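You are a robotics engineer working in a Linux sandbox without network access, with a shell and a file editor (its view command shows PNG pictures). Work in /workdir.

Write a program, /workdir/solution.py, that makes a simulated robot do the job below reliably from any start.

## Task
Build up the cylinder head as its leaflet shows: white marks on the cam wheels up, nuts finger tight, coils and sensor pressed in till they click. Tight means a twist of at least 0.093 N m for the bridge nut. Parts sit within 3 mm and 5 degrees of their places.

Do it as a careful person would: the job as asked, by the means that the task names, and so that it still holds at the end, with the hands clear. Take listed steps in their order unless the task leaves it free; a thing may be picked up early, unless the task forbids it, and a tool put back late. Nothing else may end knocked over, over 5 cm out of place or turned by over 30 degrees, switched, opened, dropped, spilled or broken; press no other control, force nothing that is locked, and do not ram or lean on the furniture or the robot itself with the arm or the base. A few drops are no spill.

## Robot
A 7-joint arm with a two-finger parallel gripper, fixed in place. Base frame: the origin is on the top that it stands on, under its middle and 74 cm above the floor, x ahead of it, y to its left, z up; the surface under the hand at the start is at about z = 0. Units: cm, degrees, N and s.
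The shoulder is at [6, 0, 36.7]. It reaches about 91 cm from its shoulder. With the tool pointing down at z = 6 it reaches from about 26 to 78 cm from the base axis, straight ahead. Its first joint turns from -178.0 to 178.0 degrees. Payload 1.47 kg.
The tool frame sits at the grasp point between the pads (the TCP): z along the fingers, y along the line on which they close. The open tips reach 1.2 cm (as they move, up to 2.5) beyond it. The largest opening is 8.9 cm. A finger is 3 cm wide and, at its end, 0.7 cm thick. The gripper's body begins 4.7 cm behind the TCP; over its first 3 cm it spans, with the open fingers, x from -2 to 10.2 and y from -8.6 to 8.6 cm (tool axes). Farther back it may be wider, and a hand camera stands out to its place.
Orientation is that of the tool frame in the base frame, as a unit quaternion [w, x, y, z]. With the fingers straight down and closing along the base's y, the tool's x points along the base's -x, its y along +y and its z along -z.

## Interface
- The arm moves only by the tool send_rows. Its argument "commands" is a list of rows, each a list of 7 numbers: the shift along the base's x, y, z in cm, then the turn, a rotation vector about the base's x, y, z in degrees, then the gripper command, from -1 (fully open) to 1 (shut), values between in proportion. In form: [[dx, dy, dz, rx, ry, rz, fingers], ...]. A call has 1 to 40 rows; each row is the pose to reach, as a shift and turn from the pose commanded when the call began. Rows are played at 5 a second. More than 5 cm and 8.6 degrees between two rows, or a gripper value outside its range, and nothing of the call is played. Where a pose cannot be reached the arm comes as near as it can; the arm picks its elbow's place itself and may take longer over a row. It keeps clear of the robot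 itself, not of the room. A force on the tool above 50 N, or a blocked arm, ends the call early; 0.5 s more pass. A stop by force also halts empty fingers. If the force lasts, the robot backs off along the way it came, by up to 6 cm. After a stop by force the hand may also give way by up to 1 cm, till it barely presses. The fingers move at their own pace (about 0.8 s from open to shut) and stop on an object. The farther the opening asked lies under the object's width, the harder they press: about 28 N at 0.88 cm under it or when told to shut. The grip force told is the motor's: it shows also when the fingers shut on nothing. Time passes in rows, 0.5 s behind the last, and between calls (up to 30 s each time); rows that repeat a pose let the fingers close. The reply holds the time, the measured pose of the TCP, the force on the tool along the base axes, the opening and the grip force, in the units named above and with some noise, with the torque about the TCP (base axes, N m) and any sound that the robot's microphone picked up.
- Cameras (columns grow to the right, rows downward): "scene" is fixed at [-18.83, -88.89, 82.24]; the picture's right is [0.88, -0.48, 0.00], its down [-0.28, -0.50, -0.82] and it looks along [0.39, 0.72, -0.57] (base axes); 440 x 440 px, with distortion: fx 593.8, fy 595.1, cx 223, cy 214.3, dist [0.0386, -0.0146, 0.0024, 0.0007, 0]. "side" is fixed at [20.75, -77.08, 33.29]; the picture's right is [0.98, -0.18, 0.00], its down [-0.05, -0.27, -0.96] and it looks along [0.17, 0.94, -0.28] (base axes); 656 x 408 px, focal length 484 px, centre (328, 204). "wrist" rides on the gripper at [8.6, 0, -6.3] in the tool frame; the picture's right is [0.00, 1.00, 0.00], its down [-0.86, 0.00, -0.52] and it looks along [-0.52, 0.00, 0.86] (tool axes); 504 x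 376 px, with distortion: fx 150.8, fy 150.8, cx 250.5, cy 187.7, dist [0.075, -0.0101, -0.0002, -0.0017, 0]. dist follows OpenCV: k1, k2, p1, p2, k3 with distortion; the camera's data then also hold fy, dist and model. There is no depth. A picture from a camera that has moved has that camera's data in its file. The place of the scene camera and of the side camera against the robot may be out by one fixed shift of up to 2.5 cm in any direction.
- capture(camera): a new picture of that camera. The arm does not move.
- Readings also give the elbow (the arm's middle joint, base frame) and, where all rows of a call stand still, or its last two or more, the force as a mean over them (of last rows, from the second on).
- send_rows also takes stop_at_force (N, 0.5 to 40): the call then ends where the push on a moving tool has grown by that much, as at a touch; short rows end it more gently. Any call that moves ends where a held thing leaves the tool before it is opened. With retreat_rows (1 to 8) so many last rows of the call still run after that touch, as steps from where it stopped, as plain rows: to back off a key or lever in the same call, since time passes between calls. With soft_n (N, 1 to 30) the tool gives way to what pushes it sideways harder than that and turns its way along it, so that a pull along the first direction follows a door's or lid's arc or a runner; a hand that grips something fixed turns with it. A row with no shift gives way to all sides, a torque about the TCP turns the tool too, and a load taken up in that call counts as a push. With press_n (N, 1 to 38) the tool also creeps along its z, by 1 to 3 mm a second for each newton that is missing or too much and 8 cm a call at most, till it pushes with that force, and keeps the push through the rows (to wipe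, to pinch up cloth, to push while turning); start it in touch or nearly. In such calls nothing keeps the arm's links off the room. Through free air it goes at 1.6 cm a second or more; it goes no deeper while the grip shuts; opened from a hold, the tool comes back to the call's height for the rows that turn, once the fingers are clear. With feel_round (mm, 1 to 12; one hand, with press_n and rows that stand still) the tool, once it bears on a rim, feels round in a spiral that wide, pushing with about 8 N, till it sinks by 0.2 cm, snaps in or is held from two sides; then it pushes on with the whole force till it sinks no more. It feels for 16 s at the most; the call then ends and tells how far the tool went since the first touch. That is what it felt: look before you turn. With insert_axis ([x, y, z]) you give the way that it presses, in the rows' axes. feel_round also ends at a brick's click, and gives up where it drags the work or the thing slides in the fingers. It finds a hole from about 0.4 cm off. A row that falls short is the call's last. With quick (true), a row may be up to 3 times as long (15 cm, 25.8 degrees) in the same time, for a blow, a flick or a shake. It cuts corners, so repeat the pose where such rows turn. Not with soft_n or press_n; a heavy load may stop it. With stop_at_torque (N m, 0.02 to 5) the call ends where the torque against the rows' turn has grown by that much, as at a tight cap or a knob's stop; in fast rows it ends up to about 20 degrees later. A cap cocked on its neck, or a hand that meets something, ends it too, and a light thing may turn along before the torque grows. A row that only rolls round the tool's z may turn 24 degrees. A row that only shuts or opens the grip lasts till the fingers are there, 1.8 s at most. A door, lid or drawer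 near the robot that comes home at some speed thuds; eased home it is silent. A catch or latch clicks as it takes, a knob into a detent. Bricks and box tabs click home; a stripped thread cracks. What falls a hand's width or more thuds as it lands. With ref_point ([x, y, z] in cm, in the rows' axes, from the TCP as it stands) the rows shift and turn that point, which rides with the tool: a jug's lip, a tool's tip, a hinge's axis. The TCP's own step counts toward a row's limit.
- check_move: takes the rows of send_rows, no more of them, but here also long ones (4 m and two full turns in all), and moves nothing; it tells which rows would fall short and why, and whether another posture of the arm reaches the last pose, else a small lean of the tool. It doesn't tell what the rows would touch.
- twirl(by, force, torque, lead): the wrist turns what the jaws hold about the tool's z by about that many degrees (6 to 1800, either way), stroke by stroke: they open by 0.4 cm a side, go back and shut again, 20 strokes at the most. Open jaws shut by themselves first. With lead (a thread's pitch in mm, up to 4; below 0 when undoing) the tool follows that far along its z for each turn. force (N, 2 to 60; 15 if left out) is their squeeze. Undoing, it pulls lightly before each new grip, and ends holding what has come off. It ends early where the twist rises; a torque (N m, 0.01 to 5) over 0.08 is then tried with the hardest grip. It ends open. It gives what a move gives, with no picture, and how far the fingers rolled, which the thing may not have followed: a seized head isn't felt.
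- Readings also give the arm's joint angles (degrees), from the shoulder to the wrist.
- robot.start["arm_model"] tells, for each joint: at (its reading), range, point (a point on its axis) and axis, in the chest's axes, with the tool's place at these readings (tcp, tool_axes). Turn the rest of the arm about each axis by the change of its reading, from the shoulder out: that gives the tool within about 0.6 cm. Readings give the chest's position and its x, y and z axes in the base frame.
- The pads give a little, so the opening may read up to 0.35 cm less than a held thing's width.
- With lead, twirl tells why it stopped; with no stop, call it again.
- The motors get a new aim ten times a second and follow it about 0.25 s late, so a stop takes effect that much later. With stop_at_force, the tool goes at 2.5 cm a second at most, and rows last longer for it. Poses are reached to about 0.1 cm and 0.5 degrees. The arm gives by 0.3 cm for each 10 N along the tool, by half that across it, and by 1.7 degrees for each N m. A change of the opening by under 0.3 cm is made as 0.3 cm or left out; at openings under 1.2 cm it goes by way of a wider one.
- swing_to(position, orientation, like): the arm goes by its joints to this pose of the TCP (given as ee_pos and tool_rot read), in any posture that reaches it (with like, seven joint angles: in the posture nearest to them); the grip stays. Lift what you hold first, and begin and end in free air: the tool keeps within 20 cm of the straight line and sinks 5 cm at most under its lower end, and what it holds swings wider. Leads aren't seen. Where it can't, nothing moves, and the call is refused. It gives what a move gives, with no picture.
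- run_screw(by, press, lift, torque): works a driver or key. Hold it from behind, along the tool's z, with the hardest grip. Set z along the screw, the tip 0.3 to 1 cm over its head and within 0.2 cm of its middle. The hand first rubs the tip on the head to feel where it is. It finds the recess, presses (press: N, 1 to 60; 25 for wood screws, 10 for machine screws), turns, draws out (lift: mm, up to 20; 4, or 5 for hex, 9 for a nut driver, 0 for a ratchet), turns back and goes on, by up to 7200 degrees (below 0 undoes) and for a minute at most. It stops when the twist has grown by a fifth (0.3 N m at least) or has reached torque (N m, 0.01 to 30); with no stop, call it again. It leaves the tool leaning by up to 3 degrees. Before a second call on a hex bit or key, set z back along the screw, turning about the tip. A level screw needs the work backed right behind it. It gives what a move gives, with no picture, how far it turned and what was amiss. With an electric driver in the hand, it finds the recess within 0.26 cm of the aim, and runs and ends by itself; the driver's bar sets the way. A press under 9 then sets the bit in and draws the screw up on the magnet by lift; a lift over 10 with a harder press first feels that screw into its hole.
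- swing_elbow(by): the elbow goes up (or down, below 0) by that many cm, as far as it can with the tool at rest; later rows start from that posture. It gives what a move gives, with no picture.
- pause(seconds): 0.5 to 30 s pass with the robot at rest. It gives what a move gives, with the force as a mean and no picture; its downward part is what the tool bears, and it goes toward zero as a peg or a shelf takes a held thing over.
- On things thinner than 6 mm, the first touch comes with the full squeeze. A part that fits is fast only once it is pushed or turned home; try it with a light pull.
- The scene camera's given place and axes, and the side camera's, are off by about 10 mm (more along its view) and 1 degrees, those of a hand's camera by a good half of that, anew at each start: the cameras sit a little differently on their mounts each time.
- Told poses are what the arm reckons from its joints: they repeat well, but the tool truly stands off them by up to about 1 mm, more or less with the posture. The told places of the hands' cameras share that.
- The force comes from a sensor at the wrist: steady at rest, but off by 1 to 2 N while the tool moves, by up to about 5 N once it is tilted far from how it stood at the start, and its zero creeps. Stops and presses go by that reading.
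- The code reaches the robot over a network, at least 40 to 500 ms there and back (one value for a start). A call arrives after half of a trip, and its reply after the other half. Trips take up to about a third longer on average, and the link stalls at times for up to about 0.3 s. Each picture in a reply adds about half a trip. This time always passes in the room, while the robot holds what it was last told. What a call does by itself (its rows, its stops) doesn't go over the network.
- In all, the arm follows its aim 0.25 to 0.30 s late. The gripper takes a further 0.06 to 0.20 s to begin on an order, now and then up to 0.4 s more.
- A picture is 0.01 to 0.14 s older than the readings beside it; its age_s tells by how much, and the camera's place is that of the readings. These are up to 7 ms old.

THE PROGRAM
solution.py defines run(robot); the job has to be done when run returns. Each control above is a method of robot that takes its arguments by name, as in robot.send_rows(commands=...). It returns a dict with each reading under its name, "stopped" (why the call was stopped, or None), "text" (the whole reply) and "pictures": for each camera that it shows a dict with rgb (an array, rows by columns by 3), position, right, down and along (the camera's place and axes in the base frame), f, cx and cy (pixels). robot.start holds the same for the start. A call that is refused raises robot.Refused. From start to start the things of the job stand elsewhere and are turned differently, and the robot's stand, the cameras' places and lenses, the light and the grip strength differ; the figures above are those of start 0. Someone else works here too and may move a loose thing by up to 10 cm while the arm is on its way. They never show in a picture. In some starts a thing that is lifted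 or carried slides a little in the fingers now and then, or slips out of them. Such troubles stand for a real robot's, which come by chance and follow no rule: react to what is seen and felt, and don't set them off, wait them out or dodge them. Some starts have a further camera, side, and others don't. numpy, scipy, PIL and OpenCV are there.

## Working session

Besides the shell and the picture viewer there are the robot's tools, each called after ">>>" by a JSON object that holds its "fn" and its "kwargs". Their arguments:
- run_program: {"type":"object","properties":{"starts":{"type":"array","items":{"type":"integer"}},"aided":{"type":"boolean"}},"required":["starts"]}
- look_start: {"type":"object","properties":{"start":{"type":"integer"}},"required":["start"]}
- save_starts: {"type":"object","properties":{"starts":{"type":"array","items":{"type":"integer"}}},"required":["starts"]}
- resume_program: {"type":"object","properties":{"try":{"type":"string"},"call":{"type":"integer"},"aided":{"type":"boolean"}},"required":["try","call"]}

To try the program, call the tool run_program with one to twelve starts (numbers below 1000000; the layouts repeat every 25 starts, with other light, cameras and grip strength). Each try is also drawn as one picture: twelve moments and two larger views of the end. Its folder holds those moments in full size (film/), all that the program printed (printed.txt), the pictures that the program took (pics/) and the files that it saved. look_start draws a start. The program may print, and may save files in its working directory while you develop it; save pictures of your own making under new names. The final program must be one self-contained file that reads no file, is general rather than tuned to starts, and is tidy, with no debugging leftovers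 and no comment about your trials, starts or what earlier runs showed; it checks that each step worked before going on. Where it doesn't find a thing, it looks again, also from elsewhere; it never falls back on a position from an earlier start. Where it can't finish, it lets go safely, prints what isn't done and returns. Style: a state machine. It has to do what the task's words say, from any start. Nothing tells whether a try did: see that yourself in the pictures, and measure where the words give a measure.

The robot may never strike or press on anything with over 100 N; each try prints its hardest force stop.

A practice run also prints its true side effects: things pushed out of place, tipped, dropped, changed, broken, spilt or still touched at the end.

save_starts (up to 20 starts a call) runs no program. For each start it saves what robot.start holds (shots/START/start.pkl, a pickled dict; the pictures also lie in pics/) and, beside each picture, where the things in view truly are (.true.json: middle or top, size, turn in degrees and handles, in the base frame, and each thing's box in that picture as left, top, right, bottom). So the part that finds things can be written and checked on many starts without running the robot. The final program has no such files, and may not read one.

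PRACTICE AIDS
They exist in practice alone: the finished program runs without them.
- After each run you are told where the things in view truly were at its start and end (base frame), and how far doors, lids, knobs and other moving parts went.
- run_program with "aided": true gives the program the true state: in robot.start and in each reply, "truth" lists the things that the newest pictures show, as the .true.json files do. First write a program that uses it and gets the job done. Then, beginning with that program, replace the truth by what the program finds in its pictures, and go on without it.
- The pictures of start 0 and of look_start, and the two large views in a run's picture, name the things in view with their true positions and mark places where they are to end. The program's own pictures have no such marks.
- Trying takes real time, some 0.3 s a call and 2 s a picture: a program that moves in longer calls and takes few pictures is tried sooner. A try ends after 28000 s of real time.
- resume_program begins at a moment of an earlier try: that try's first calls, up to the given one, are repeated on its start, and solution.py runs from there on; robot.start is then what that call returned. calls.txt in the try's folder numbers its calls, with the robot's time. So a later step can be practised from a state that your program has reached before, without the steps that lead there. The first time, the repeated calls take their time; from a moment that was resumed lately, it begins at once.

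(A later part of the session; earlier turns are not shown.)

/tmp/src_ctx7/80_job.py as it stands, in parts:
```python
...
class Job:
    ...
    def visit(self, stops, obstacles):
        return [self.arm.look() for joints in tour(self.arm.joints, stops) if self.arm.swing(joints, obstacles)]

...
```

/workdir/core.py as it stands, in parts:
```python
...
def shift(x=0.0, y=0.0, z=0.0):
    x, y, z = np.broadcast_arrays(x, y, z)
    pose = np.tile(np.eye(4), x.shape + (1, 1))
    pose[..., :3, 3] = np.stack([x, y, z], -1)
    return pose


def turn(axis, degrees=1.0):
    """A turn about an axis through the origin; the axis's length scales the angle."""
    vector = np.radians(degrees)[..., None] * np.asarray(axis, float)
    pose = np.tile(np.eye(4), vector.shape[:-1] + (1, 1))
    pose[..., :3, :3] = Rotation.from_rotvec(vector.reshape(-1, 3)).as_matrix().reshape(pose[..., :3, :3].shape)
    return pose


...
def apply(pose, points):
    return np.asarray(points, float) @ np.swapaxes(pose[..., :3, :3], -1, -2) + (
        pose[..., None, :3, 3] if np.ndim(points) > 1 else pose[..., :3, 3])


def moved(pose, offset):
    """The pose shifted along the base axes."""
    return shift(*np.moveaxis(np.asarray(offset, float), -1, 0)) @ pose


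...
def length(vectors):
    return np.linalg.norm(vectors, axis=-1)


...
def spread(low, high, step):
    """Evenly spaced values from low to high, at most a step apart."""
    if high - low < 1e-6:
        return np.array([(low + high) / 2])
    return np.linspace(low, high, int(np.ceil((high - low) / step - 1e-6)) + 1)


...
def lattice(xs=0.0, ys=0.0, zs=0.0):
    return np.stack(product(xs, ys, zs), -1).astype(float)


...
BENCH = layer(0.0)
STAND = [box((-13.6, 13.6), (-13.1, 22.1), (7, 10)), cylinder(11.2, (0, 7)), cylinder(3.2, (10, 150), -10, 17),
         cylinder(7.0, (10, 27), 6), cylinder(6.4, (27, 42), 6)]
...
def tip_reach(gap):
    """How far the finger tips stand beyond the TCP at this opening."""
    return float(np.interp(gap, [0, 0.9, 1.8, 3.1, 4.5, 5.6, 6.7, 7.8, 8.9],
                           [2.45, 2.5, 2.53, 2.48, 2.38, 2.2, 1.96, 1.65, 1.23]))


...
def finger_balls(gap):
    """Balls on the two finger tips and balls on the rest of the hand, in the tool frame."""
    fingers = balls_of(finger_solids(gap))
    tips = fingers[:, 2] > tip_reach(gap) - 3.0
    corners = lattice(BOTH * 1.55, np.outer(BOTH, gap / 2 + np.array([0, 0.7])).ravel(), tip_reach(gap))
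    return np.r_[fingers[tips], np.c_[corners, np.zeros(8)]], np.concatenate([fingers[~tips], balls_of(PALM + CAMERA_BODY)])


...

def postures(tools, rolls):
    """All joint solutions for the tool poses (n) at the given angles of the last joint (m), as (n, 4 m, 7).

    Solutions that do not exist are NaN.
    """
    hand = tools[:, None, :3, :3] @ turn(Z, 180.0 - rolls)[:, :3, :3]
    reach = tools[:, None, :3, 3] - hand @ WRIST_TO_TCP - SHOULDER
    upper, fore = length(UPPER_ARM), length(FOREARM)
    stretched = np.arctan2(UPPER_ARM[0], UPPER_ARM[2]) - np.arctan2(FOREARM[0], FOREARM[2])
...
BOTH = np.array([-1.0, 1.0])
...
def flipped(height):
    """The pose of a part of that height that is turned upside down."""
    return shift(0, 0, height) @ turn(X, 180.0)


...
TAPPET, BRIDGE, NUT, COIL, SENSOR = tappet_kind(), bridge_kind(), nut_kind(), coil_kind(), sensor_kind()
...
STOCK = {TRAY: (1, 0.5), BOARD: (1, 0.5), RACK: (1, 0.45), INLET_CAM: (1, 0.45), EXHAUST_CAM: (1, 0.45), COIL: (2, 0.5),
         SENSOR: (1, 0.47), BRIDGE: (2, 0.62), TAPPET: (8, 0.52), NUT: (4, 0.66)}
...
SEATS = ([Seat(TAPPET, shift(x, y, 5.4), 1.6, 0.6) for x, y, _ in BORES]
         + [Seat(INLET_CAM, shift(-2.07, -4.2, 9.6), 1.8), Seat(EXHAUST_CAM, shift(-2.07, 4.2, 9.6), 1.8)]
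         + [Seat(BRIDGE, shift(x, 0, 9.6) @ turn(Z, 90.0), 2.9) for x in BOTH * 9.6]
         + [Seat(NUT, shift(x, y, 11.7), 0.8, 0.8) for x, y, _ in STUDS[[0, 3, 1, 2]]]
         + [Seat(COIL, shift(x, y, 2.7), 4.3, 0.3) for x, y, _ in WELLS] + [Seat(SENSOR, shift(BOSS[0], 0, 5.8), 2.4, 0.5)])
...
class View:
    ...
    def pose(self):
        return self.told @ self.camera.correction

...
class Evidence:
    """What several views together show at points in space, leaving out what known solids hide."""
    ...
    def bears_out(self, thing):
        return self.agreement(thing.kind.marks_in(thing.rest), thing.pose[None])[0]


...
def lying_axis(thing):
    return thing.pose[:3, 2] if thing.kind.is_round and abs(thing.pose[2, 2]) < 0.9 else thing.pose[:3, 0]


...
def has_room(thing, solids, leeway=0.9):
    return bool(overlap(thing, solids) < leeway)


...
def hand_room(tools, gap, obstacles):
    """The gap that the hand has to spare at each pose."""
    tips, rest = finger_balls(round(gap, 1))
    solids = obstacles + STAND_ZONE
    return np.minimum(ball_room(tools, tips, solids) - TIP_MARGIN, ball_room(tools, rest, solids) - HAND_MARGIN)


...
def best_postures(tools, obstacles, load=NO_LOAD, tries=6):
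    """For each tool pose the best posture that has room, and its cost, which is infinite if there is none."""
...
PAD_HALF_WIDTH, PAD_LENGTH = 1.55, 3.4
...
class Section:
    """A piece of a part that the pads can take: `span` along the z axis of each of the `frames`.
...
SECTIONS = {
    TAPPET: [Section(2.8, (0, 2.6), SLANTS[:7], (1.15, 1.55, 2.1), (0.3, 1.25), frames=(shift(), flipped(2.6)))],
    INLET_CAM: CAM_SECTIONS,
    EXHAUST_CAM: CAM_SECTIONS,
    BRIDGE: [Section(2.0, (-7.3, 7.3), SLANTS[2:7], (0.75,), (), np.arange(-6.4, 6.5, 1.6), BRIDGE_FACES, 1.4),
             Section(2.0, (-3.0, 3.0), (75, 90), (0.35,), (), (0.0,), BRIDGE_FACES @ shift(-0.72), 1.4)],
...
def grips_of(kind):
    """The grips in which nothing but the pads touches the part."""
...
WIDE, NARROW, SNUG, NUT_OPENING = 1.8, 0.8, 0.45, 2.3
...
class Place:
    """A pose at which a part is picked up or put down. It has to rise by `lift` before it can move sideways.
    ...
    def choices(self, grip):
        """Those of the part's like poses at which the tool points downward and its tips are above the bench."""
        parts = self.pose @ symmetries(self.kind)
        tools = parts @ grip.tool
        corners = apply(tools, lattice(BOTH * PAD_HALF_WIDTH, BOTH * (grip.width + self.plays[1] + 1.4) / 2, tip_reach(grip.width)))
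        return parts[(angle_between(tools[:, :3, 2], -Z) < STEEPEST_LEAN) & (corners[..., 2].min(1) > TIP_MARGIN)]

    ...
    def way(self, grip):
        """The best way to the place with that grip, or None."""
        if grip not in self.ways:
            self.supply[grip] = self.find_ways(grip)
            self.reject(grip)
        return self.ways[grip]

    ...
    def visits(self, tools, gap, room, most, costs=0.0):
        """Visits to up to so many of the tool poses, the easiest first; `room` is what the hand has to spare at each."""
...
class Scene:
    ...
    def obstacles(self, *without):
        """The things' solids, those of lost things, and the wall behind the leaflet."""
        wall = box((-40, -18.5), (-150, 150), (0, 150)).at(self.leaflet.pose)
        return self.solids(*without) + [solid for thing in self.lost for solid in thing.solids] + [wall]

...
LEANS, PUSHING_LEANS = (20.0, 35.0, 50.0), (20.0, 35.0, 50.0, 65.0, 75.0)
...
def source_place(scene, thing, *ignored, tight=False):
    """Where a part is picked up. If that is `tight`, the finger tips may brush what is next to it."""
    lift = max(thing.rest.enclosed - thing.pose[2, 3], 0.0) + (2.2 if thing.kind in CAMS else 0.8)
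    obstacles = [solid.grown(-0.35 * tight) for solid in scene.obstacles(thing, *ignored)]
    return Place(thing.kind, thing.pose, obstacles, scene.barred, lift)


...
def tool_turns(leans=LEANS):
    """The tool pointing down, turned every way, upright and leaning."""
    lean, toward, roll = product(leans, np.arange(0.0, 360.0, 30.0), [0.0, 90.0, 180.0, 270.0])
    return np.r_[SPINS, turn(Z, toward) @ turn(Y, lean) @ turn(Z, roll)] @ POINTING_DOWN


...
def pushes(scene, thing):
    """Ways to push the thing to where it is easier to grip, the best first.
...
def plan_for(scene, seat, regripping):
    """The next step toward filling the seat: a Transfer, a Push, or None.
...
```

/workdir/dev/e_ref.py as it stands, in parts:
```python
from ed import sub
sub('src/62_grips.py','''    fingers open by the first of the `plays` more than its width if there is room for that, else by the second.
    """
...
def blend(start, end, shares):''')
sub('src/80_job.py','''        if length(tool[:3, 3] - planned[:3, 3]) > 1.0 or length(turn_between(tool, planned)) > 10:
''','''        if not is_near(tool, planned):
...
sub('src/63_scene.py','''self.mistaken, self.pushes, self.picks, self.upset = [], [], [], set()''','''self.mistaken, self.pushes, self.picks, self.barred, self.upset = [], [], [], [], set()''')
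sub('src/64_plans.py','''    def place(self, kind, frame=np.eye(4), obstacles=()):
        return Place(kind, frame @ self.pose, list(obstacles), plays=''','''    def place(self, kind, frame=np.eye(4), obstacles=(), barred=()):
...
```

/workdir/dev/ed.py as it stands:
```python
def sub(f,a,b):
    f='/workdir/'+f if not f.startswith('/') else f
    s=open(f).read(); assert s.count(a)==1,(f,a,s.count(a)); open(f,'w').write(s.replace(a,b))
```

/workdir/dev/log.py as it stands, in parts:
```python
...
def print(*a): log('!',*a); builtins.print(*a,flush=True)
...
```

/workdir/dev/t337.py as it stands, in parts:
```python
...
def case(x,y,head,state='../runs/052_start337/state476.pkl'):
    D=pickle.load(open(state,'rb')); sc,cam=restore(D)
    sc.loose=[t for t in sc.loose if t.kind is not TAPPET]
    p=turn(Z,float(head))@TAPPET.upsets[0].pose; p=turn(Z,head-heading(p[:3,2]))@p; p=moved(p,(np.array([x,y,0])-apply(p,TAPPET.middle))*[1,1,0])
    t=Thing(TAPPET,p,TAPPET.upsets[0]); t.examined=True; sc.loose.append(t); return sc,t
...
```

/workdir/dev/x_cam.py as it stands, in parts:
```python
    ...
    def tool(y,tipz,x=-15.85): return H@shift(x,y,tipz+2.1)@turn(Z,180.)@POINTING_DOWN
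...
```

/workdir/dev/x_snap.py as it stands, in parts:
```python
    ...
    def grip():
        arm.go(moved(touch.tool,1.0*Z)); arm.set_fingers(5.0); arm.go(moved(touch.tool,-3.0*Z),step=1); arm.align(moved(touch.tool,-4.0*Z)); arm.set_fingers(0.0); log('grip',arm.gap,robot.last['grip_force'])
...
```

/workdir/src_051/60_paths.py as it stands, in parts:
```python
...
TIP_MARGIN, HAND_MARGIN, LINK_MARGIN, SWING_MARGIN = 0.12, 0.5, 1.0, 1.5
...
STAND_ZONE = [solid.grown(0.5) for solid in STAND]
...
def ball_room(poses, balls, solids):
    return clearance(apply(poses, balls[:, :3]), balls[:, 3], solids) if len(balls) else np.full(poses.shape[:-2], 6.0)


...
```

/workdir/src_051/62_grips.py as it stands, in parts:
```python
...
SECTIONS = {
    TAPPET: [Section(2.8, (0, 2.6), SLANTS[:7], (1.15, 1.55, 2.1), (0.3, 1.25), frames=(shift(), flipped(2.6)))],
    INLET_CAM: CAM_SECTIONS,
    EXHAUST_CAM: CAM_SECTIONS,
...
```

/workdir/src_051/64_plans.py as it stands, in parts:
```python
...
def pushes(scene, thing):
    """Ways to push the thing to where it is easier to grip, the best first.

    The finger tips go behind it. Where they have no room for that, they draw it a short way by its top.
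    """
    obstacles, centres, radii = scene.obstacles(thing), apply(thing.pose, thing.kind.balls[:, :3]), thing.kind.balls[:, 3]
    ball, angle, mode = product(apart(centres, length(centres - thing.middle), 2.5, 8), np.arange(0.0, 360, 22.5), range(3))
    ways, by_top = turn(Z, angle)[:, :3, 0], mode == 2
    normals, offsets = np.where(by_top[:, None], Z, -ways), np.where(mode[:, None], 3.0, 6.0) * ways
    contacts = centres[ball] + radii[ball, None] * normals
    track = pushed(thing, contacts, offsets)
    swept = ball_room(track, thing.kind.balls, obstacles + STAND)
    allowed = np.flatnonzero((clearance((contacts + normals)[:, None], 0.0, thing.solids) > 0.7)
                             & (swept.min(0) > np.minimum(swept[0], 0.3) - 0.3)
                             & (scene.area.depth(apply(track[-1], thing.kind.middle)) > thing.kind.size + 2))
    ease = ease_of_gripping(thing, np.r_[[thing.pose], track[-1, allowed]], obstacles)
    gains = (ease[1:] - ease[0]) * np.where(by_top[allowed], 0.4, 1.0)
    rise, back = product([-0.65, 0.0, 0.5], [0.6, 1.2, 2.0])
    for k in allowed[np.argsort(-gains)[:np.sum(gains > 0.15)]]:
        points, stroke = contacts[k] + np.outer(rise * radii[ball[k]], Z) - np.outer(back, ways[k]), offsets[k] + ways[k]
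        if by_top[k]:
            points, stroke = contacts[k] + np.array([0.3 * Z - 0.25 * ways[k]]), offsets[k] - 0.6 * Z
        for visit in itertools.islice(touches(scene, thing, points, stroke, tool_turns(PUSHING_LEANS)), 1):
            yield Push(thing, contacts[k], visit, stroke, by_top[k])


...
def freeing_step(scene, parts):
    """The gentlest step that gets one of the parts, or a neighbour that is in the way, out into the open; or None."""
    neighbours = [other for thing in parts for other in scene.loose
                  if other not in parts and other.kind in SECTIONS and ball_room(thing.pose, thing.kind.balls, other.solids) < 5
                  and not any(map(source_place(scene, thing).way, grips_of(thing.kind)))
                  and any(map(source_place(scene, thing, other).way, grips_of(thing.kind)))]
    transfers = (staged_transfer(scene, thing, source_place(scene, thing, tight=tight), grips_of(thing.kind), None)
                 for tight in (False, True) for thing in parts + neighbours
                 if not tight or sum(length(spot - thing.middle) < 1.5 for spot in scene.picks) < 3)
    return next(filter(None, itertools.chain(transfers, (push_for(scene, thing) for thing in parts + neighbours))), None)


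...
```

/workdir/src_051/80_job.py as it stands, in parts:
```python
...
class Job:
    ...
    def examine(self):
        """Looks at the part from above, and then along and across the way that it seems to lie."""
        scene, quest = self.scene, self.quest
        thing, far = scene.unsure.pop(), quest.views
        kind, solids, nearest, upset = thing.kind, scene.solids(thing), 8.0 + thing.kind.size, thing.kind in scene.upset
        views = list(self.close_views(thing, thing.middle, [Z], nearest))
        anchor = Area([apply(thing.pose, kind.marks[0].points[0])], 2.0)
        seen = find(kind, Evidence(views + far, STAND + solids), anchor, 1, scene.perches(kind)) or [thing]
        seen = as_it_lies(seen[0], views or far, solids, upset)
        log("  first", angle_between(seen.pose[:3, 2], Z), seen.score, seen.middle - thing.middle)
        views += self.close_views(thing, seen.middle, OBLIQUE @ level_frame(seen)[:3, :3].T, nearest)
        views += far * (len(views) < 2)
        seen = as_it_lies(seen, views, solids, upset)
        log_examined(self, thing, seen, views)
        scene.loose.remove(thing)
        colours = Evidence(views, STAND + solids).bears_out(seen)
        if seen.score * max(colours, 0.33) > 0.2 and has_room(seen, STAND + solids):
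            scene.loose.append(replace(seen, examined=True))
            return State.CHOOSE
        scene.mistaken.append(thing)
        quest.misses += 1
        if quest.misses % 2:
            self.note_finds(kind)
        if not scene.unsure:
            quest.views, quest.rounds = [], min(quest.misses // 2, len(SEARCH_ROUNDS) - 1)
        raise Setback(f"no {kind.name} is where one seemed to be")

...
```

```bash
cd /workdir/dev && grep -n -A16 "^def hand_room\|^def finger_balls" ../src/*.py | cut -d- -f3- | cut -c1-150; cat > t337b.py <<'EOF'
from t337 import *
def tdiag(scene, thing, points, stroke, turns):
    place = Place(thing.kind, thing.pose, scene.obstacles(thing))
    corners = apply(turns, lattice(BOTH * PAD_HALF_WIDTH, BOTH * 0.7, tip_reach(0.0)))
    lowest = corners[..., 2:] < corners[..., 2:].min(1, keepdims=True) + 0.01
    tools = moved(turns, points[:, None] - (corners * lowest).sum(1) / lowest.sum(1)).reshape(-1, 4, 4)
    costs, room = np.repeat(0.1 * np.arange(len(points)), len(turns)), np.full(len(tools), 1.0)
    for share in spread(0, 1, 1.5 / length(stroke)):
        free = room > 0
        room[free] = np.minimum(room[free], hand_room(moved(tools[free], share * stroke), 0.0, place.obstacles) - 0.15)
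    n1=(room>0).sum(); own=hand_room(tools[room > 0], 0.0, place.own + [BENCH])
    room[room > 0] *= own > 0.1; n2=(room>0).sum(); n3=n4=0
    if n2:
        j,c=best_postures(tools[room>0], place.obstacles + [BENCH]); n3=np.isfinite(c).sum()
        n4=len(list(place.visits(tools, 0.0, room, 12, costs)))
    print('  stroke',stroke,'pt',points[0],'room',n1,'own',n2,own.max(initial=-9).round(2),'postures',n3,'lanes',n4)
    return iter(())
core.touches=tdiag
for c in [(30.9,17.1,17),(10.13,-10.9,99)]:
    sc,t=case(*c); print(c); list(pushes(sc,t))
EOF
OMP_NUM_THREADS=1 python3 t337b.py
```

```text
../src/20_robot.py:64:def finger_balls(gap):
    """Balls on the two finger tips and balls on the rest of the hand, in the tool frame."""
    fingers = balls_of(finger_solids(gap))
    tips = fingers[:, 2] > tip_reach(gap) - 3.0
    corners = lattice(BOTH * 1.55, np.outer(BOTH, gap / 2 + np.array([0, 0.7])).ravel(), tip_reach(gap))
    return np.r_[fingers[tips], np.c_[corners, np.zeros(8)]], np.concatenate([fingers[~tips], balls_of(PALM + CAMERA_BODY)])


def link_frames(joints):
    """The frames behind each of the seven joints; the last one is the tool's."""
    offsets = (SHOULDER, 0 * X, 0 * X, UPPER_ARM, FOREARM, 0 * X, WRIST_TO_TCP)
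    frames, frame = [], np.eye(4)
    for k in range(7):
        frame = frame @ shift(*offsets[k]) @ turn(JOINT_AXES[k], joints[..., k] + (180.0 if k == 6 else 0.0))
        frames.append(frame)
    return frames


../src/60_paths.py:20:def hand_room(tools, gap, obstacles):
    """The gap that the hand has to spare at each pose."""
    tips, rest = finger_balls(round(gap, 1))
    solids = obstacles + STAND_ZONE
    return np.minimum(ball_room(tools, tips, solids) - TIP_MARGIN, ball_room(tools, rest, solids) - HAND_MARGIN)


def arm_room(joints, obstacles, load=NO_LOAD):
    """The gap that the arm's links have to spare in each posture, from the room and from the robot itself."""
    centres, radii, carriers = arm_balls(joints)
    carried = np.r_[HAND_BULK, load[::6]]
    hand = apply(tool_pose(joints), carried[:, :3])
    upper, outer, inner, wrist = carriers <= 2, carriers >= 4, carriers <= 4, carriers >= 5
    gaps = [clearance(centres[:, outer], radii[outer], obstacles + STAND), clearance(centres[:, upper], radii[upper], STAND[2:3])]
    for some, some_radii, others in ((hand, carried[:, 3], inner), (centres[:, wrist], radii[wrist], upper)):
        distances = length(some[:, :, None] - centres[:, None, others]) - some_radii[:, None] - radii[others]
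        gaps.append(distances.min((1, 2)) - 1.0)
(30.9, 17.1, 17)
  stroke [-6.47 -2.68  0.  ] pt [32.63 17.92  0.56] room 0 own 0 -9.0 postures 0 lanes 0
  stroke [ 4.95 -4.95  0.  ] pt [29.53 18.54  0.56] room 0 own 0 -9.0 postures 0 lanes 0
  stroke [ 2.68 -6.47  0.  ] pt [30.14 18.95  0.56] room 0 own 0 -9.0 postures 0 lanes 0
  stroke [-0. -7.  0.] pt [30.87 19.1   0.56] room 0 own 0 -9.0 postures 0 lanes 0
  stroke [-4.95 -4.95  0.  ] pt [32.21 18.54  0.56] room 0 own 0 -9.0 postures 0 lanes 0
  stroke [-7.  0.  0.] pt [32.77 17.2   0.56] room 0 own 0 -9.0 postures 0 lanes 0
  stroke [ 1.53 -3.7   0.  ] pt [30.14 18.95  0.56] room 0 own 0 -9.0 postures 0 lanes 0
  stroke [ 2.83 -2.83  0.  ] pt [29.53 18.54  0.56] room 0 own 0 -9.0 postures 0 lanes 0
  stroke [-3.7  -1.53  0.  ] pt [32.63 17.92  0.56] room 0 own 0 -9.0 postures 0 lanes 0
  stroke [-2.83 -2.83  0.  ] pt [32.21 18.54  0.56] room 0 own 0 -9.0 postures 0 lanes 0
  stroke [-0. -4.  0.] pt [30.87 19.1   0.56] room 0 own 0 -9.0 postures 0 lanes 0
  stroke [-4.  0.  0.] pt [32.77 17.2   0.56] room 0 own 0 -9.0 postures 0 lanes 0
  stroke [4. 0. 0.] pt [28.97 17.2   0.56] room 0 own 0 -9.0 postures 0 lanes 0
  stroke [-2.77 -1.15 -0.6 ] pt [31.1  17.29  3.  ] room 0 own 0 -9.0 postures 0 lanes 0
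  stroke [-2.12 -2.12 -0.6 ] pt [31.05 17.37  3.  ] room 0 own 0 -9.0 postures 0 lanes 0
  stroke [ 2.12 -2.12 -0.6 ] pt [30.69 17.37  3.  ] room 0 own 0 -9.0 postures 0 lanes 0
  stroke [ 1.15 -2.77 -0.6 ] pt [30.78 17.43  3.  ] room 0 own 0 -9.0 postures 0 lanes 0
  stroke [-1.15 -2.77 -0.6 ] pt [30.97 17.43  3.  ] room 0 own 0 -9.0 postures 0 lanes 0
  stroke [-0.  -3.  -0.6] pt [30.87 17.45  3.  ] room 0 own 0 -9.0 postures 0 lanes 0
  stroke [ 2.77 -1.15 -0.6 ] pt [30.64 17.29  3.  ] room 0 own 0 -9.0 postures 0 lanes 0
  stroke [-3.   0.  -0.6] pt [31.12 17.2   3.  ] room 0 own 0 -9.0 postures 0 lanes 0
  stroke [ 3.   0.  -0.6] pt [30.62 17.2   3.  ] room 0 own 0 -9.0 postures 0 lanes 0
(10.13, -10.9, 99)
  stroke [-0. -7.  0.] pt [10.23 -8.98  0.56] room 0 own 0 -9.0 postures 0 lanes 0
  stroke [ 2.68 -6.47  0.  ] pt [ 9.5  -9.13  0.56] room 0 own 0 -9.0 postures 0 lanes 0
  stroke [-0. -4.  0.] pt [10.23 -8.98  0.56] room 0 own 0 -9.0 postures 0 lanes 0
  stroke [ 1.53 -3.7   0.  ] pt [ 9.5  -9.13  0.56] room 0 own 0 -9.0 postures 0 lanes 0
  stroke [-6.47 -2.68  0.  ] pt [ 11.98 -10.16   0.56] room 0 own 0 -9.0 postures 0 lanes 0
  stroke [7. 0. 0.] pt [  8.33 -10.88   0.56] room 0 own 0 -9.0 postures 0 lanes 0
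  stroke [-0.  -3.  -0.6] pt [ 10.23 -10.63   3.  ] room 0 own 0 -9.0 postures 0 lanes 0
  stroke [ 1.15 -2.77 -0.6 ] pt [ 10.13 -10.65   3.  ] room 0 own 0 -9.0 postures 0 lanes 0
  stroke [-1.15 -2.77 -0.6 ] pt [ 10.32 -10.65   3.  ] room 0 own 0 -9.0 postures 0 lanes 0
  stroke [-2.12 -2.12 -0.6 ] pt [ 10.41 -10.71   3.  ] room 0 own 0 -9.0 postures 0 lanes 0
  stroke [ 2.12 -2.12 -0.6 ] pt [ 10.05 -10.71   3.  ] room 0 own 0 -9.0 postures 0 lanes 0
  stroke [-3.7  -1.53  0.  ] pt [ 11.98 -10.16   0.56] room 0 own 0 -9.0 postures 0 lanes 0
  stroke [4. 0. 0.] pt [  8.33 -10.88   0.56] room 3 own 0 -1.01 postures 0 lanes 0
  stroke [ 2.77 -1.15 -0.6 ] pt [ 10.   -10.79   3.  ] room 0 own 0 -9.0 postures 0 lanes 0
  stroke [-2.77 -1.15 -0.6 ] pt [ 10.46 -10.79   3.  ] room 0 own 0 -9.0 postures 0 lanes 0
  stroke [ 3.   0.  -0.6] pt [  9.98 -10.88   3.  ] room 0 own 0 -9.0 postures 0 lanes 0
```

```bash
cd /workdir/dev && sed -n 1,19p ../src/60_paths.py; grep -n "BOSS =\|BOSS," ../src/30_things.py | head -3; cat > t337c.py <<'EOF'
from t337 import *
for c,pt in [((30.9,17.1,17),[30.78,17.43,3.]),((30.9,17.1,17),[30.9,17.1,3.]),((30.9,17.1,17),[31.4,17.1,3.]),((10.13,-10.9,99),[10.13,-10.65,3.]),((10.13,-10.9,99),[10.3,-11.6,3.])]:
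    sc,t=case(*c); turns=tool_turns(PUSHING_LEANS); points=np.array([pt])
    corners = apply(turns, lattice(BOTH * PAD_HALF_WIDTH, BOTH * 0.7, tip_reach(0.0)))
    lowest = corners[..., 2:] < corners[..., 2:].min(1, keepdims=True) + 0.01
    tools = moved(turns, points[:, None] - (corners * lowest).sum(1) / lowest.sum(1)).reshape(-1, 4, 4)
    obs=sc.obstacles(t); r=hand_room(tools,0.0,obs); print(c,pt)
    for k in np.argsort(-r)[:4]:
        tips,rest=finger_balls(0.0); S=obs+STAND_ZONE
        a=[ball_room(tools[k],tips,[s])-TIP_MARGIN for s in S]; b=[ball_room(tools[k],rest,[s])-HAND_MARGIN for s in S]
        j,cc=best_postures(tools[k:k+1], obs + [BENCH])
        print('  %.2f'%r[k],'z',tools[k][:3,2],'x',tools[k][:3,0],'tips %.2f #%d rest %.2f #%d of %d'%(min(a),np.argmin(a),min(b),np.argmin(b),len(S)),'bench %.2f'%hand_room(tools[k],0.0,[BENCH]),cc)
EOF
OMP_NUM_THREADS=1 python3 t337c.py
```

```text
# ---------------------------------------------------------------------------------------------------------
# Room for the arm, and paths through it
# ---------------------------------------------------------------------------------------------------------

TIP_MARGIN, HAND_MARGIN, LINK_MARGIN, SWING_MARGIN = 0.12, 0.5, 1.0, 1.5
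BENCH_RIM = 14.0  # parts are carried at least so far from the bench's edge, where that can be done
ROLLS = np.arange(-170.0, 171.0, 4.0)
JOINT_WEIGHTS = np.array([1.0, 1.0, 0.7, 0.8, 0.5, 0.5, 0.25])
STAND_ZONE = [solid.grown(0.5) for solid in STAND]
HAND_BULK = np.array([(0, y, z, 3.6) for y in BOTH * 2.5 for z in (-7, -13)] + [(9.2, 0, -7.4, 2.4), (0, 0, 0, 2.8)])
NO_LOAD = np.zeros((0, 4))


def ball_room(poses, balls, solids):
    return clearance(apply(poses, balls[:, :3]), balls[:, 3], solids) if len(balls) else np.full(poses.shape[:-2], 6.0)


117:BOSS = np.array([12.9, 0.0, 8.2])
(30.9, 17.1, 17) [30.78, 17.43, 3.0]
  0.09 z [-0.84  0.48 -0.26] x [ 0.22 -0.13 -0.97] tips 0.09 #13 rest 0.26 #21 of 100 bench -4.03 [inf]
  0.09 z [-0.84  0.48 -0.26] x [-0.22  0.13  0.97] tips 0.09 #13 rest 0.26 #21 of 100 bench 1.44 [inf]
  -0.01 z [ 0.    0.97 -0.26] x [0.   0.26 0.97] tips -0.01 #13 rest 0.02 #20 of 100 bench 1.44 [1.78]
  -0.04 z [-0.45  0.78 -0.42] x [-0.87 -0.5   0.  ] tips -0.04 #13 rest 0.25 #21 of 100 bench 1.32 [0.51]
(30.9, 17.1, 17) [30.9, 17.1, 3.0]
  0.21 z [-0.84  0.48 -0.26] x [-0.22  0.13  0.97] tips 0.21 #13 rest 0.25 #21 of 100 bench 1.44 [inf]
  0.21 z [-0.84  0.48 -0.26] x [ 0.22 -0.13 -0.97] tips 0.21 #13 rest 0.25 #21 of 100 bench -4.03 [inf]
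  0.17 z [-0.45  0.78 -0.42] x [-0.21  0.37  0.91] tips 0.17 #13 rest 0.95 #21 of 100 bench 2.88 [1.37]
  0.10 z [-0.78  0.45 -0.42] x [ 0.5   0.87 -0.  ] tips 0.10 #14 rest 0.49 #21 of 100 bench 1.32 [0.72]
(30.9, 17.1, 17) [31.4, 17.1, 3.0]
  0.43 z [ 0.    0.91 -0.42] x [0.   0.42 0.91] tips 0.43 #14 rest 0.70 #13 of 100 bench 2.88 [1.35]
  0.27 z [ 0.    0.97 -0.26] x [0.   0.26 0.97] tips 0.69 #13 rest 0.27 #20 of 100 bench 1.44 [1.44]
  0.26 z [-0.78  0.45 -0.42] x [-0.37  0.21  0.91] tips 0.26 #13 rest 0.87 #14 of 100 bench 2.88 [1.48]
  0.26 z [-0.78  0.45 -0.42] x [ 0.37 -0.21 -0.91] tips 0.26 #13 rest 0.87 #14 of 100 bench -1.94 [0.71]
(10.13, -10.9, 99) [10.13, -10.65, 3.0]
  -0.66 z [ 0.    0.91 -0.42] x [-1.  0.  0.] tips 0.48 #95 rest -0.66 #95 of 100 bench -0.66 [0.06]
  -0.66 z [ 0.    0.91 -0.42] x [ 1. -0. -0.] tips 0.48 #95 rest -0.66 #95 of 100 bench -0.66 [0.06]
  -0.70 z [ 0.48  0.84 -0.26] x [ 0.87 -0.5  -0.  ] tips 0.79 #95 rest -0.70 #95 of 100 bench -0.70 [0.11]
  -0.91 z [ 0.    0.97 -0.26] x [-0.   -0.26 -0.97] tips -0.30 #95 rest -0.91 #95 of 100 bench -4.03 [0.09]
(10.13, -10.9, 99) [10.3, -11.6, 3.0]
  0.16 z [ 0.48  0.84 -0.26] x [ 0.87 -0.5  -0.  ] tips 0.79 #95 rest 0.16 #95 of 100 bench -0.13 [0.11]
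  -0.20 z [ 0.    0.91 -0.42] x [ 1. -0. -0.] tips 0.48 #95 rest -0.20 #61 of 100 bench -0.16 [0.07]
  -0.20 z [ 0.    0.91 -0.42] x [-1.  0.  0.] tips 0.48 #95 rest -0.20 #61 of 100 bench -0.16 [0.07]
  -0.44 z [ 0.45  0.78 -0.42] x [ 0.87 -0.5  -0.  ] tips 0.48 #95 rest -0.44 #95 of 100 bench -0.44 [0.13]
```

```bash
cd /workdir/dev && cat > t337d.py <<'EOF'
from t337 import *
SECTIONS[TAPPET].append(Section(2.6, (-1.0, 1.0), (0,), (0.8, 1.55, 2.3), (-0.9, -0.4), frames=(shift(z=1.3) @ turn(X, 90.0),), cost=0.5))
grips_of.cache_clear(); G=grips_of(TAPPET); print(len(G),sum(g.width==2.6 for g in G))
for c in [(30.9,17.1,17),(30.9,17.1,197),(30.9,17.4,0),(28,17.4,0),(24,17.4,0),(10.13,-10.9,99)]:
    sc,t=case(*c); t0=time.time(); p=plan_for(sc,SEATS[7],False); print(c,type(p).__name__,'%.1fs'%(time.time()-t0))
    if isinstance(p,Transfer): w=p.start.way(p.grip); print('   w',p.grip.width,'z',w.tool[:3,2],'stage',p.stage and p.stage.pose[:3,2],p.end.pose[:3,3],p.cost)
sc,t=case(10.13,-10.9,99)
for o in sc.loose:
    if o is not t and length(o.middle-t.middle)<30: print(o.kind.name,o.middle,ball_room(t.pose,t.kind.balls,o.solids),[sum(map(bool,map(source_place(sc,t,o,tight=tight).way,G))) for tight in (0,1)])
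for g in G:
    pl=source_place(sc,t); P=pl.choices(g)
    if len(P):
        T=P@g.tool; r=hand_room(T,g.width+NARROW,[]); k=np.argmax(r)
        if r[k]>-1.2: print('w',g.width,'stand room %.2f'%r[k],'all %.2f'%hand_room(T[k],g.width+NARROW,pl.obstacles+[BENCH]),T[k][:3,2],T[k][:3,0])
EOF
OMP_NUM_THREADS=1 python3 t337d.py
```

```text
168 12
(30.9, 17.1, 17) NoneType 15.3s
(30.9, 17.1, 197) NoneType 10.3s
(30.9, 17.4, 0) NoneType 14.9s
(28, 17.4, 0) NoneType 11.5s
(24, 17.4, 0) Transfer 3.9s
   w 2.6 z [-0.    0.87 -0.5 ] stage [1. 0. 0.] [ 2.07 34.81  1.4 ] 6.2561158816488724
(10.13, -10.9, 99) NoneType 7.1s
tappet tray [24.43 -3.03  0.75] 6.0 [0, 0]
coil [ 17.13 -18.59   1.93] 6.0 [1, 1]
w 2.8 stand room 0.97 all -3.33 [-0.15  0.95 -0.26] [ 0.04 -0.26 -0.97]
w 2.8 stand room 0.97 all -1.94 [-0.15  0.95 -0.26] [-0.04  0.26  0.97]
w 2.8 stand room 1.82 all -3.33 [-0.15  0.95 -0.26] [ 0.04 -0.26 -0.97]
w 2.8 stand room 1.82 all -1.67 [-0.15  0.95 -0.26] [-0.04  0.26  0.97]
w 2.8 stand room 0.82 all -3.59 [-0.14  0.86 -0.5 ] [ 0.08 -0.49 -0.87]
w 2.8 stand room 0.82 all -0.52 [-0.14  0.86 -0.5 ] [-0.08  0.49  0.87]
w 2.8 stand room -0.16 all -1.37 [-0.11  0.7  -0.71] [ 0.11 -0.7  -0.71]
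w 2.8 stand room -0.16 all -0.16 [-0.11  0.7  -0.71] [-0.11  0.7   0.71]
w 2.6 stand room 0.27 all -3.32 [-0.95 -0.15 -0.26] [ 0.26  0.04 -0.97]
w 2.6 stand room 0.27 all -2.65 [-0.95 -0.15 -0.26] [-0.26 -0.04  0.97]
w 2.6 stand room 0.56 all -3.45 [-0.95 -0.15 -0.26] [ 0.26  0.04 -0.97]
w 2.6 stand room 0.56 all -2.52 [-0.95 -0.15 -0.26] [-0.26 -0.04  0.97]
```

```bash
cd /workdir/dev && python3 - <<'EOF'
from ed import sub
sub('src/80_job.py','''        colours = Evidence(views, STAND + solids).bears_out(seen)
        if seen.score * max(colours, 0.33) > 0.2 and has_room(seen, STAND + solids):''','''        colours, clear_from_afar = Evidence(views, STAND + solids).bears_out(seen), thing.score > STOCK[kind][1]
        if seen.score * max(colours, 0.33) > (0.12 if clear_from_afar else 0.2) and has_room(seen, STAND + solids):''')
sub('src/64_plans.py','''if other not in parts and other.kind in SECTIONS and ball_room(thing.pose, thing.kind.balls, other.solids) < 5
''','''if other not in parts and other.kind in SECTIONS and length(other.middle - thing.middle) < 15 + other.kind.size
''')
sub('src/64_plans.py','''            points, stroke = contacts[k] + np.array([0.3 * Z - 0.25 * ways[k]]), offsets[k] - 0.6 * Z
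''','''            ridge = np.outer([0, -0.45, 0.45], radii[ball[k]] * lying_axis(thing))
            points, stroke = contacts[k] + 0.3 * Z + np.r_[[-0.25 * ways[k]], ridge], offsets[k] - 0.6 * Z
''')
sub('src/62_grips.py','''(0.3, 1.25), frames=(shift(), flipped(2.6)))],
''','''(0.3, 1.25), frames=(shift(), flipped(2.6))),
             Section(2.6, (-1.0, 1.0), (0,), (0.8, 1.55, 2.3), (-0.9, -0.4), frames=(shift(z=1.3) @ turn(X, 90.0),), cost=0.5)],
''')
EOF
cd .. && ./build.sh dev/log.py && cd dev && cat > t337e.py <<'EOF'
from t337 import *
for c in [(30.9,17.1,17),(30.9,17.1,197),(30.9,17.4,0),(28,17.4,0),(26.5,17.4,0),(30,17.4,90),(10.13,-10.9,99)]:
    sc,t=case(*c); t0=time.time(); p=plan_for(sc,SEATS[7],False); print(c,type(p).__name__,'%.1fs'%(time.time()-t0))
    if isinstance(p,Transfer): w=p.start.way(p.grip); print('   ',p.thing.kind.name,'w',p.grip.width,'z',w.tool[:3,2],'stage',p.stage and p.stage.pose[:3,2],p.end.pose[:3,3],p.cost)
    if isinstance(p,Push): print('   ',p.thing.kind.name,p.contact,p.stroke,p.by_top,p.visit.tool[:3,2])
EOF
OMP_NUM_THREADS=1 python3 t337e.py
```

```text
3067 solution.py
(30.9, 17.1, 17) Push 14.0s
    tappet [30.87 17.2   2.7 ] [ 1.15 -2.77 -0.6 ] True [ 0.    0.77 -0.64]
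(30.9, 17.1, 197) Push 8.7s
    tappet [30.93 17.    2.7 ] [ 1.15 -2.77 -0.6 ] True [ 0.    0.77 -0.64]
(30.9, 17.4, 0) NoneType 15.1s
(28, 17.4, 0) NoneType 14.0s
(26.5, 17.4, 0) NoneType 15.5s
(30, 17.4, 90) NoneType 14.6s
(10.13, -10.9, 99) Transfer 3.5s
    coil w 2.0 z [-0.11  0.25 -0.96] stage [1.   0.   0.06] [ 6.7  26.81  0.95] 2.0859548659460643
```

```bash
cd /workdir/dev && sed -i 's/^for c in \[(30.9,17.1,17),(10.13,-10.9,99)\]:/for c in [(30.9,17.4,0),(28,17.4,0),(30,17.4,90)]:/; s/^    print(.  stroke/    if stroke[2]: print(\x27  stroke/' t337b.py && sed -i 's/print(c); list/print(c); diag(sc,t); list/' t337b.py && OMP_NUM_THREADS=1 python3 t337b.py
```

```text
(30.9, 17.4, 0)
balls [[0.1, 0.0, 1.3, 1.3], [0.0, 0.1, 1.3, 1.3], [-0.1, 0.0, 1.3, 1.3], [-0.0, -0.1, 1.3, 1.3]] 36 26 48 22 room 0.15948144693932664
 ang 0.0 mode 1 gain 0.84; ang 0.0 mode 2 gain 0.32; ang 180.0 mode 0 gain 2.10; ang 180.0 mode 1 gain 0.71; ang 180.0 mode 2 gain 0.05; ang 202.5 mode 0 gain 3.26; ang 202.5 mode 1 gain 1.62; ang 202.5 mode 2 gain 0.60; ang 225.0 mode 2 gain 1.15; ang 247.5 mode 0 gain 3.66; ang 247.5 mode 1 gain 2.02; ang 247.5 mode 2 gain 1.01; ang 270.0 mode 0 gain 4.33; ang 270.0 mode 1 gain 2.21; ang 270.0 mode 2 gain 0.88; ang 292.5 mode 0 gain 4.92; ang 292.5 mode 1 gain 2.39; ang 292.5 mode 2 gain 1.04; ang 315.0 mode 2 gain 0.80; ang 337.5 mode 0 gain 2.55; ang 337.5 mode 1 gain 1.61; ang 337.5 mode 2 gain 0.49;
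  stroke [-2.12 -2.12 -0.6 ] pt [31.08 17.68  3.  ] room 0 own 0 -9.0 postures 0 lanes 0
  stroke [ 1.15 -2.77 -0.6 ] pt [30.8  17.73  3.  ] room 3 own 0 0.08 postures 0 lanes 0
  stroke [-1.15 -2.77 -0.6 ] pt [31.   17.73  3.  ] room 0 own 0 -9.0 postures 0 lanes 0
  stroke [-0.  -3.  -0.6] pt [30.9  17.75  3.  ] room 2 own 0 0.08 postures 0 lanes 0
  stroke [ 2.12 -2.12 -0.6 ] pt [30.72 17.68  3.  ] room 5 own 0 0.08 postures 0 lanes 0
  stroke [-2.77 -1.15 -0.6 ] pt [31.13 17.6   3.  ] room 0 own 0 -9.0 postures 0 lanes 0
  stroke [ 2.77 -1.15 -0.6 ] pt [30.67 17.6   3.  ] room 4 own 0 0.08 postures 0 lanes 0
  stroke [ 3.   0.  -0.6] pt [30.65 17.5   3.  ] room 4 own 0 0.08 postures 0 lanes 0
(28, 17.4, 0)
balls [[0.1, 0.0, 1.3, 1.3], [0.0, 0.1, 1.3, 1.3], [-0.1, 0.0, 1.3, 1.3], [-0.0, -0.1, 1.3, 1.3]] 36 27 48 23 room 0.16320047580330654
 ang 0.0 mode 0 gain 1.24; ang 0.0 mode 1 gain -0.88; ang 0.0 mode 2 gain -0.31; ang 180.0 mode 0 gain 0.63; ang 180.0 mode 1 gain -1.65; ang 180.0 mode 2 gain -0.61; ang 202.5 mode 0 gain 1.38; ang 202.5 mode 1 gain -1.46; ang 202.5 mode 2 gain -0.26; ang 225.0 mode 2 gain -0.18; ang 247.5 mode 0 gain 1.73; ang 247.5 mode 1 gain 0.63; ang 247.5 mode 2 gain 0.03; ang 270.0 mode 0 gain 2.87; ang 270.0 mode 1 gain 1.71; ang 270.0 mode 2 gain 0.69; ang 292.5 mode 0 gain 2.54; ang 292.5 mode 1 gain 0.74; ang 292.5 mode 2 gain 0.22; ang 315.0 mode 2 gain 0.44; ang 337.5 mode 0 gain 2.74; ang 337.5 mode 1 gain -0.27; ang 337.5 mode 2 gain 0.22;
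  stroke [-0.  -3.  -0.6] pt [28.   17.75  3.  ] room 0 own 0 -9.0 postures 0 lanes 0
  stroke [ 2.12 -2.12 -0.6 ] pt [27.82 17.68  3.  ] room 0 own 0 -9.0 postures 0 lanes 0
  stroke [ 1.15 -2.77 -0.6 ] pt [27.9  17.73  3.  ] room 0 own 0 -9.0 postures 0 lanes 0
  stroke [ 2.77 -1.15 -0.6 ] pt [27.77 17.6   3.  ] room 0 own 0 -9.0 postures 0 lanes 0
(30, 17.4, 90)
balls [[0.1, 0.0, 1.3, 1.3], [0.0, 0.1, 1.3, 1.3], [-0.1, 0.0, 1.3, 1.3], [-0.0, -0.1, 1.3, 1.3]] 36 26 48 20 room 0.2605073037057213
 ang 0.0 mode 1 gain 1.21; ang 0.0 mode 2 gain 0.48; ang 180.0 mode 0 gain 0.27; ang 180.0 mode 1 gain 0.21; ang 180.0 mode 2 gain 0.08; ang 202.5 mode 2 gain 0.48; ang 225.0 mode 2 gain 0.76; ang 247.5 mode 0 gain 2.95; ang 247.5 mode 1 gain 2.81; ang 247.5 mode 2 gain 1.12; ang 270.0 mode 0 gain 3.79; ang 270.0 mode 1 gain 3.14; ang 270.0 mode 2 gain 1.23; ang 292.5 mode 0 gain 3.96; ang 292.5 mode 1 gain 3.10; ang 292.5 mode 2 gain 1.33; ang 315.0 mode 2 gain 1.22; ang 337.5 mode 0 gain 0.85; ang 337.5 mode 1 gain 1.58; ang 337.5 mode 2 gain 0.74;
  stroke [ 1.15 -2.77 -0.6 ] pt [29.8  17.63  3.  ] room 0 own 0 -9.0 postures 0 lanes 0
  stroke [-0.  -3.  -0.6] pt [29.9  17.65  3.  ] room 0 own 0 -9.0 postures 0 lanes 0
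  stroke [ 2.12 -2.12 -0.6 ] pt [29.72 17.58  3.  ] room 0 own 0 -9.0 postures 0 lanes 0
  stroke [-1.15 -2.77 -0.6 ] pt [30.   17.63  3.  ] room 0 own 0 -9.0 postures 0 lanes 0
  stroke [-2.12 -2.12 -0.6 ] pt [30.08 17.58  3.  ] room 0 own 0 -9.0 postures 0 lanes 0
  stroke [ 2.77 -1.15 -0.6 ] pt [29.67 17.5   3.  ] room 0 own 0 -9.0 postures 0 lanes 0
  stroke [ 3.   0.  -0.6] pt [29.65 17.4   3.  ] room 0 own 0 -9.0 postures 0 lanes 0
  stroke [-2.77 -1.15 -0.6 ] pt [30.13 17.5   3.  ] room 0 own 0 -9.0 postures 0 lanes 0
```

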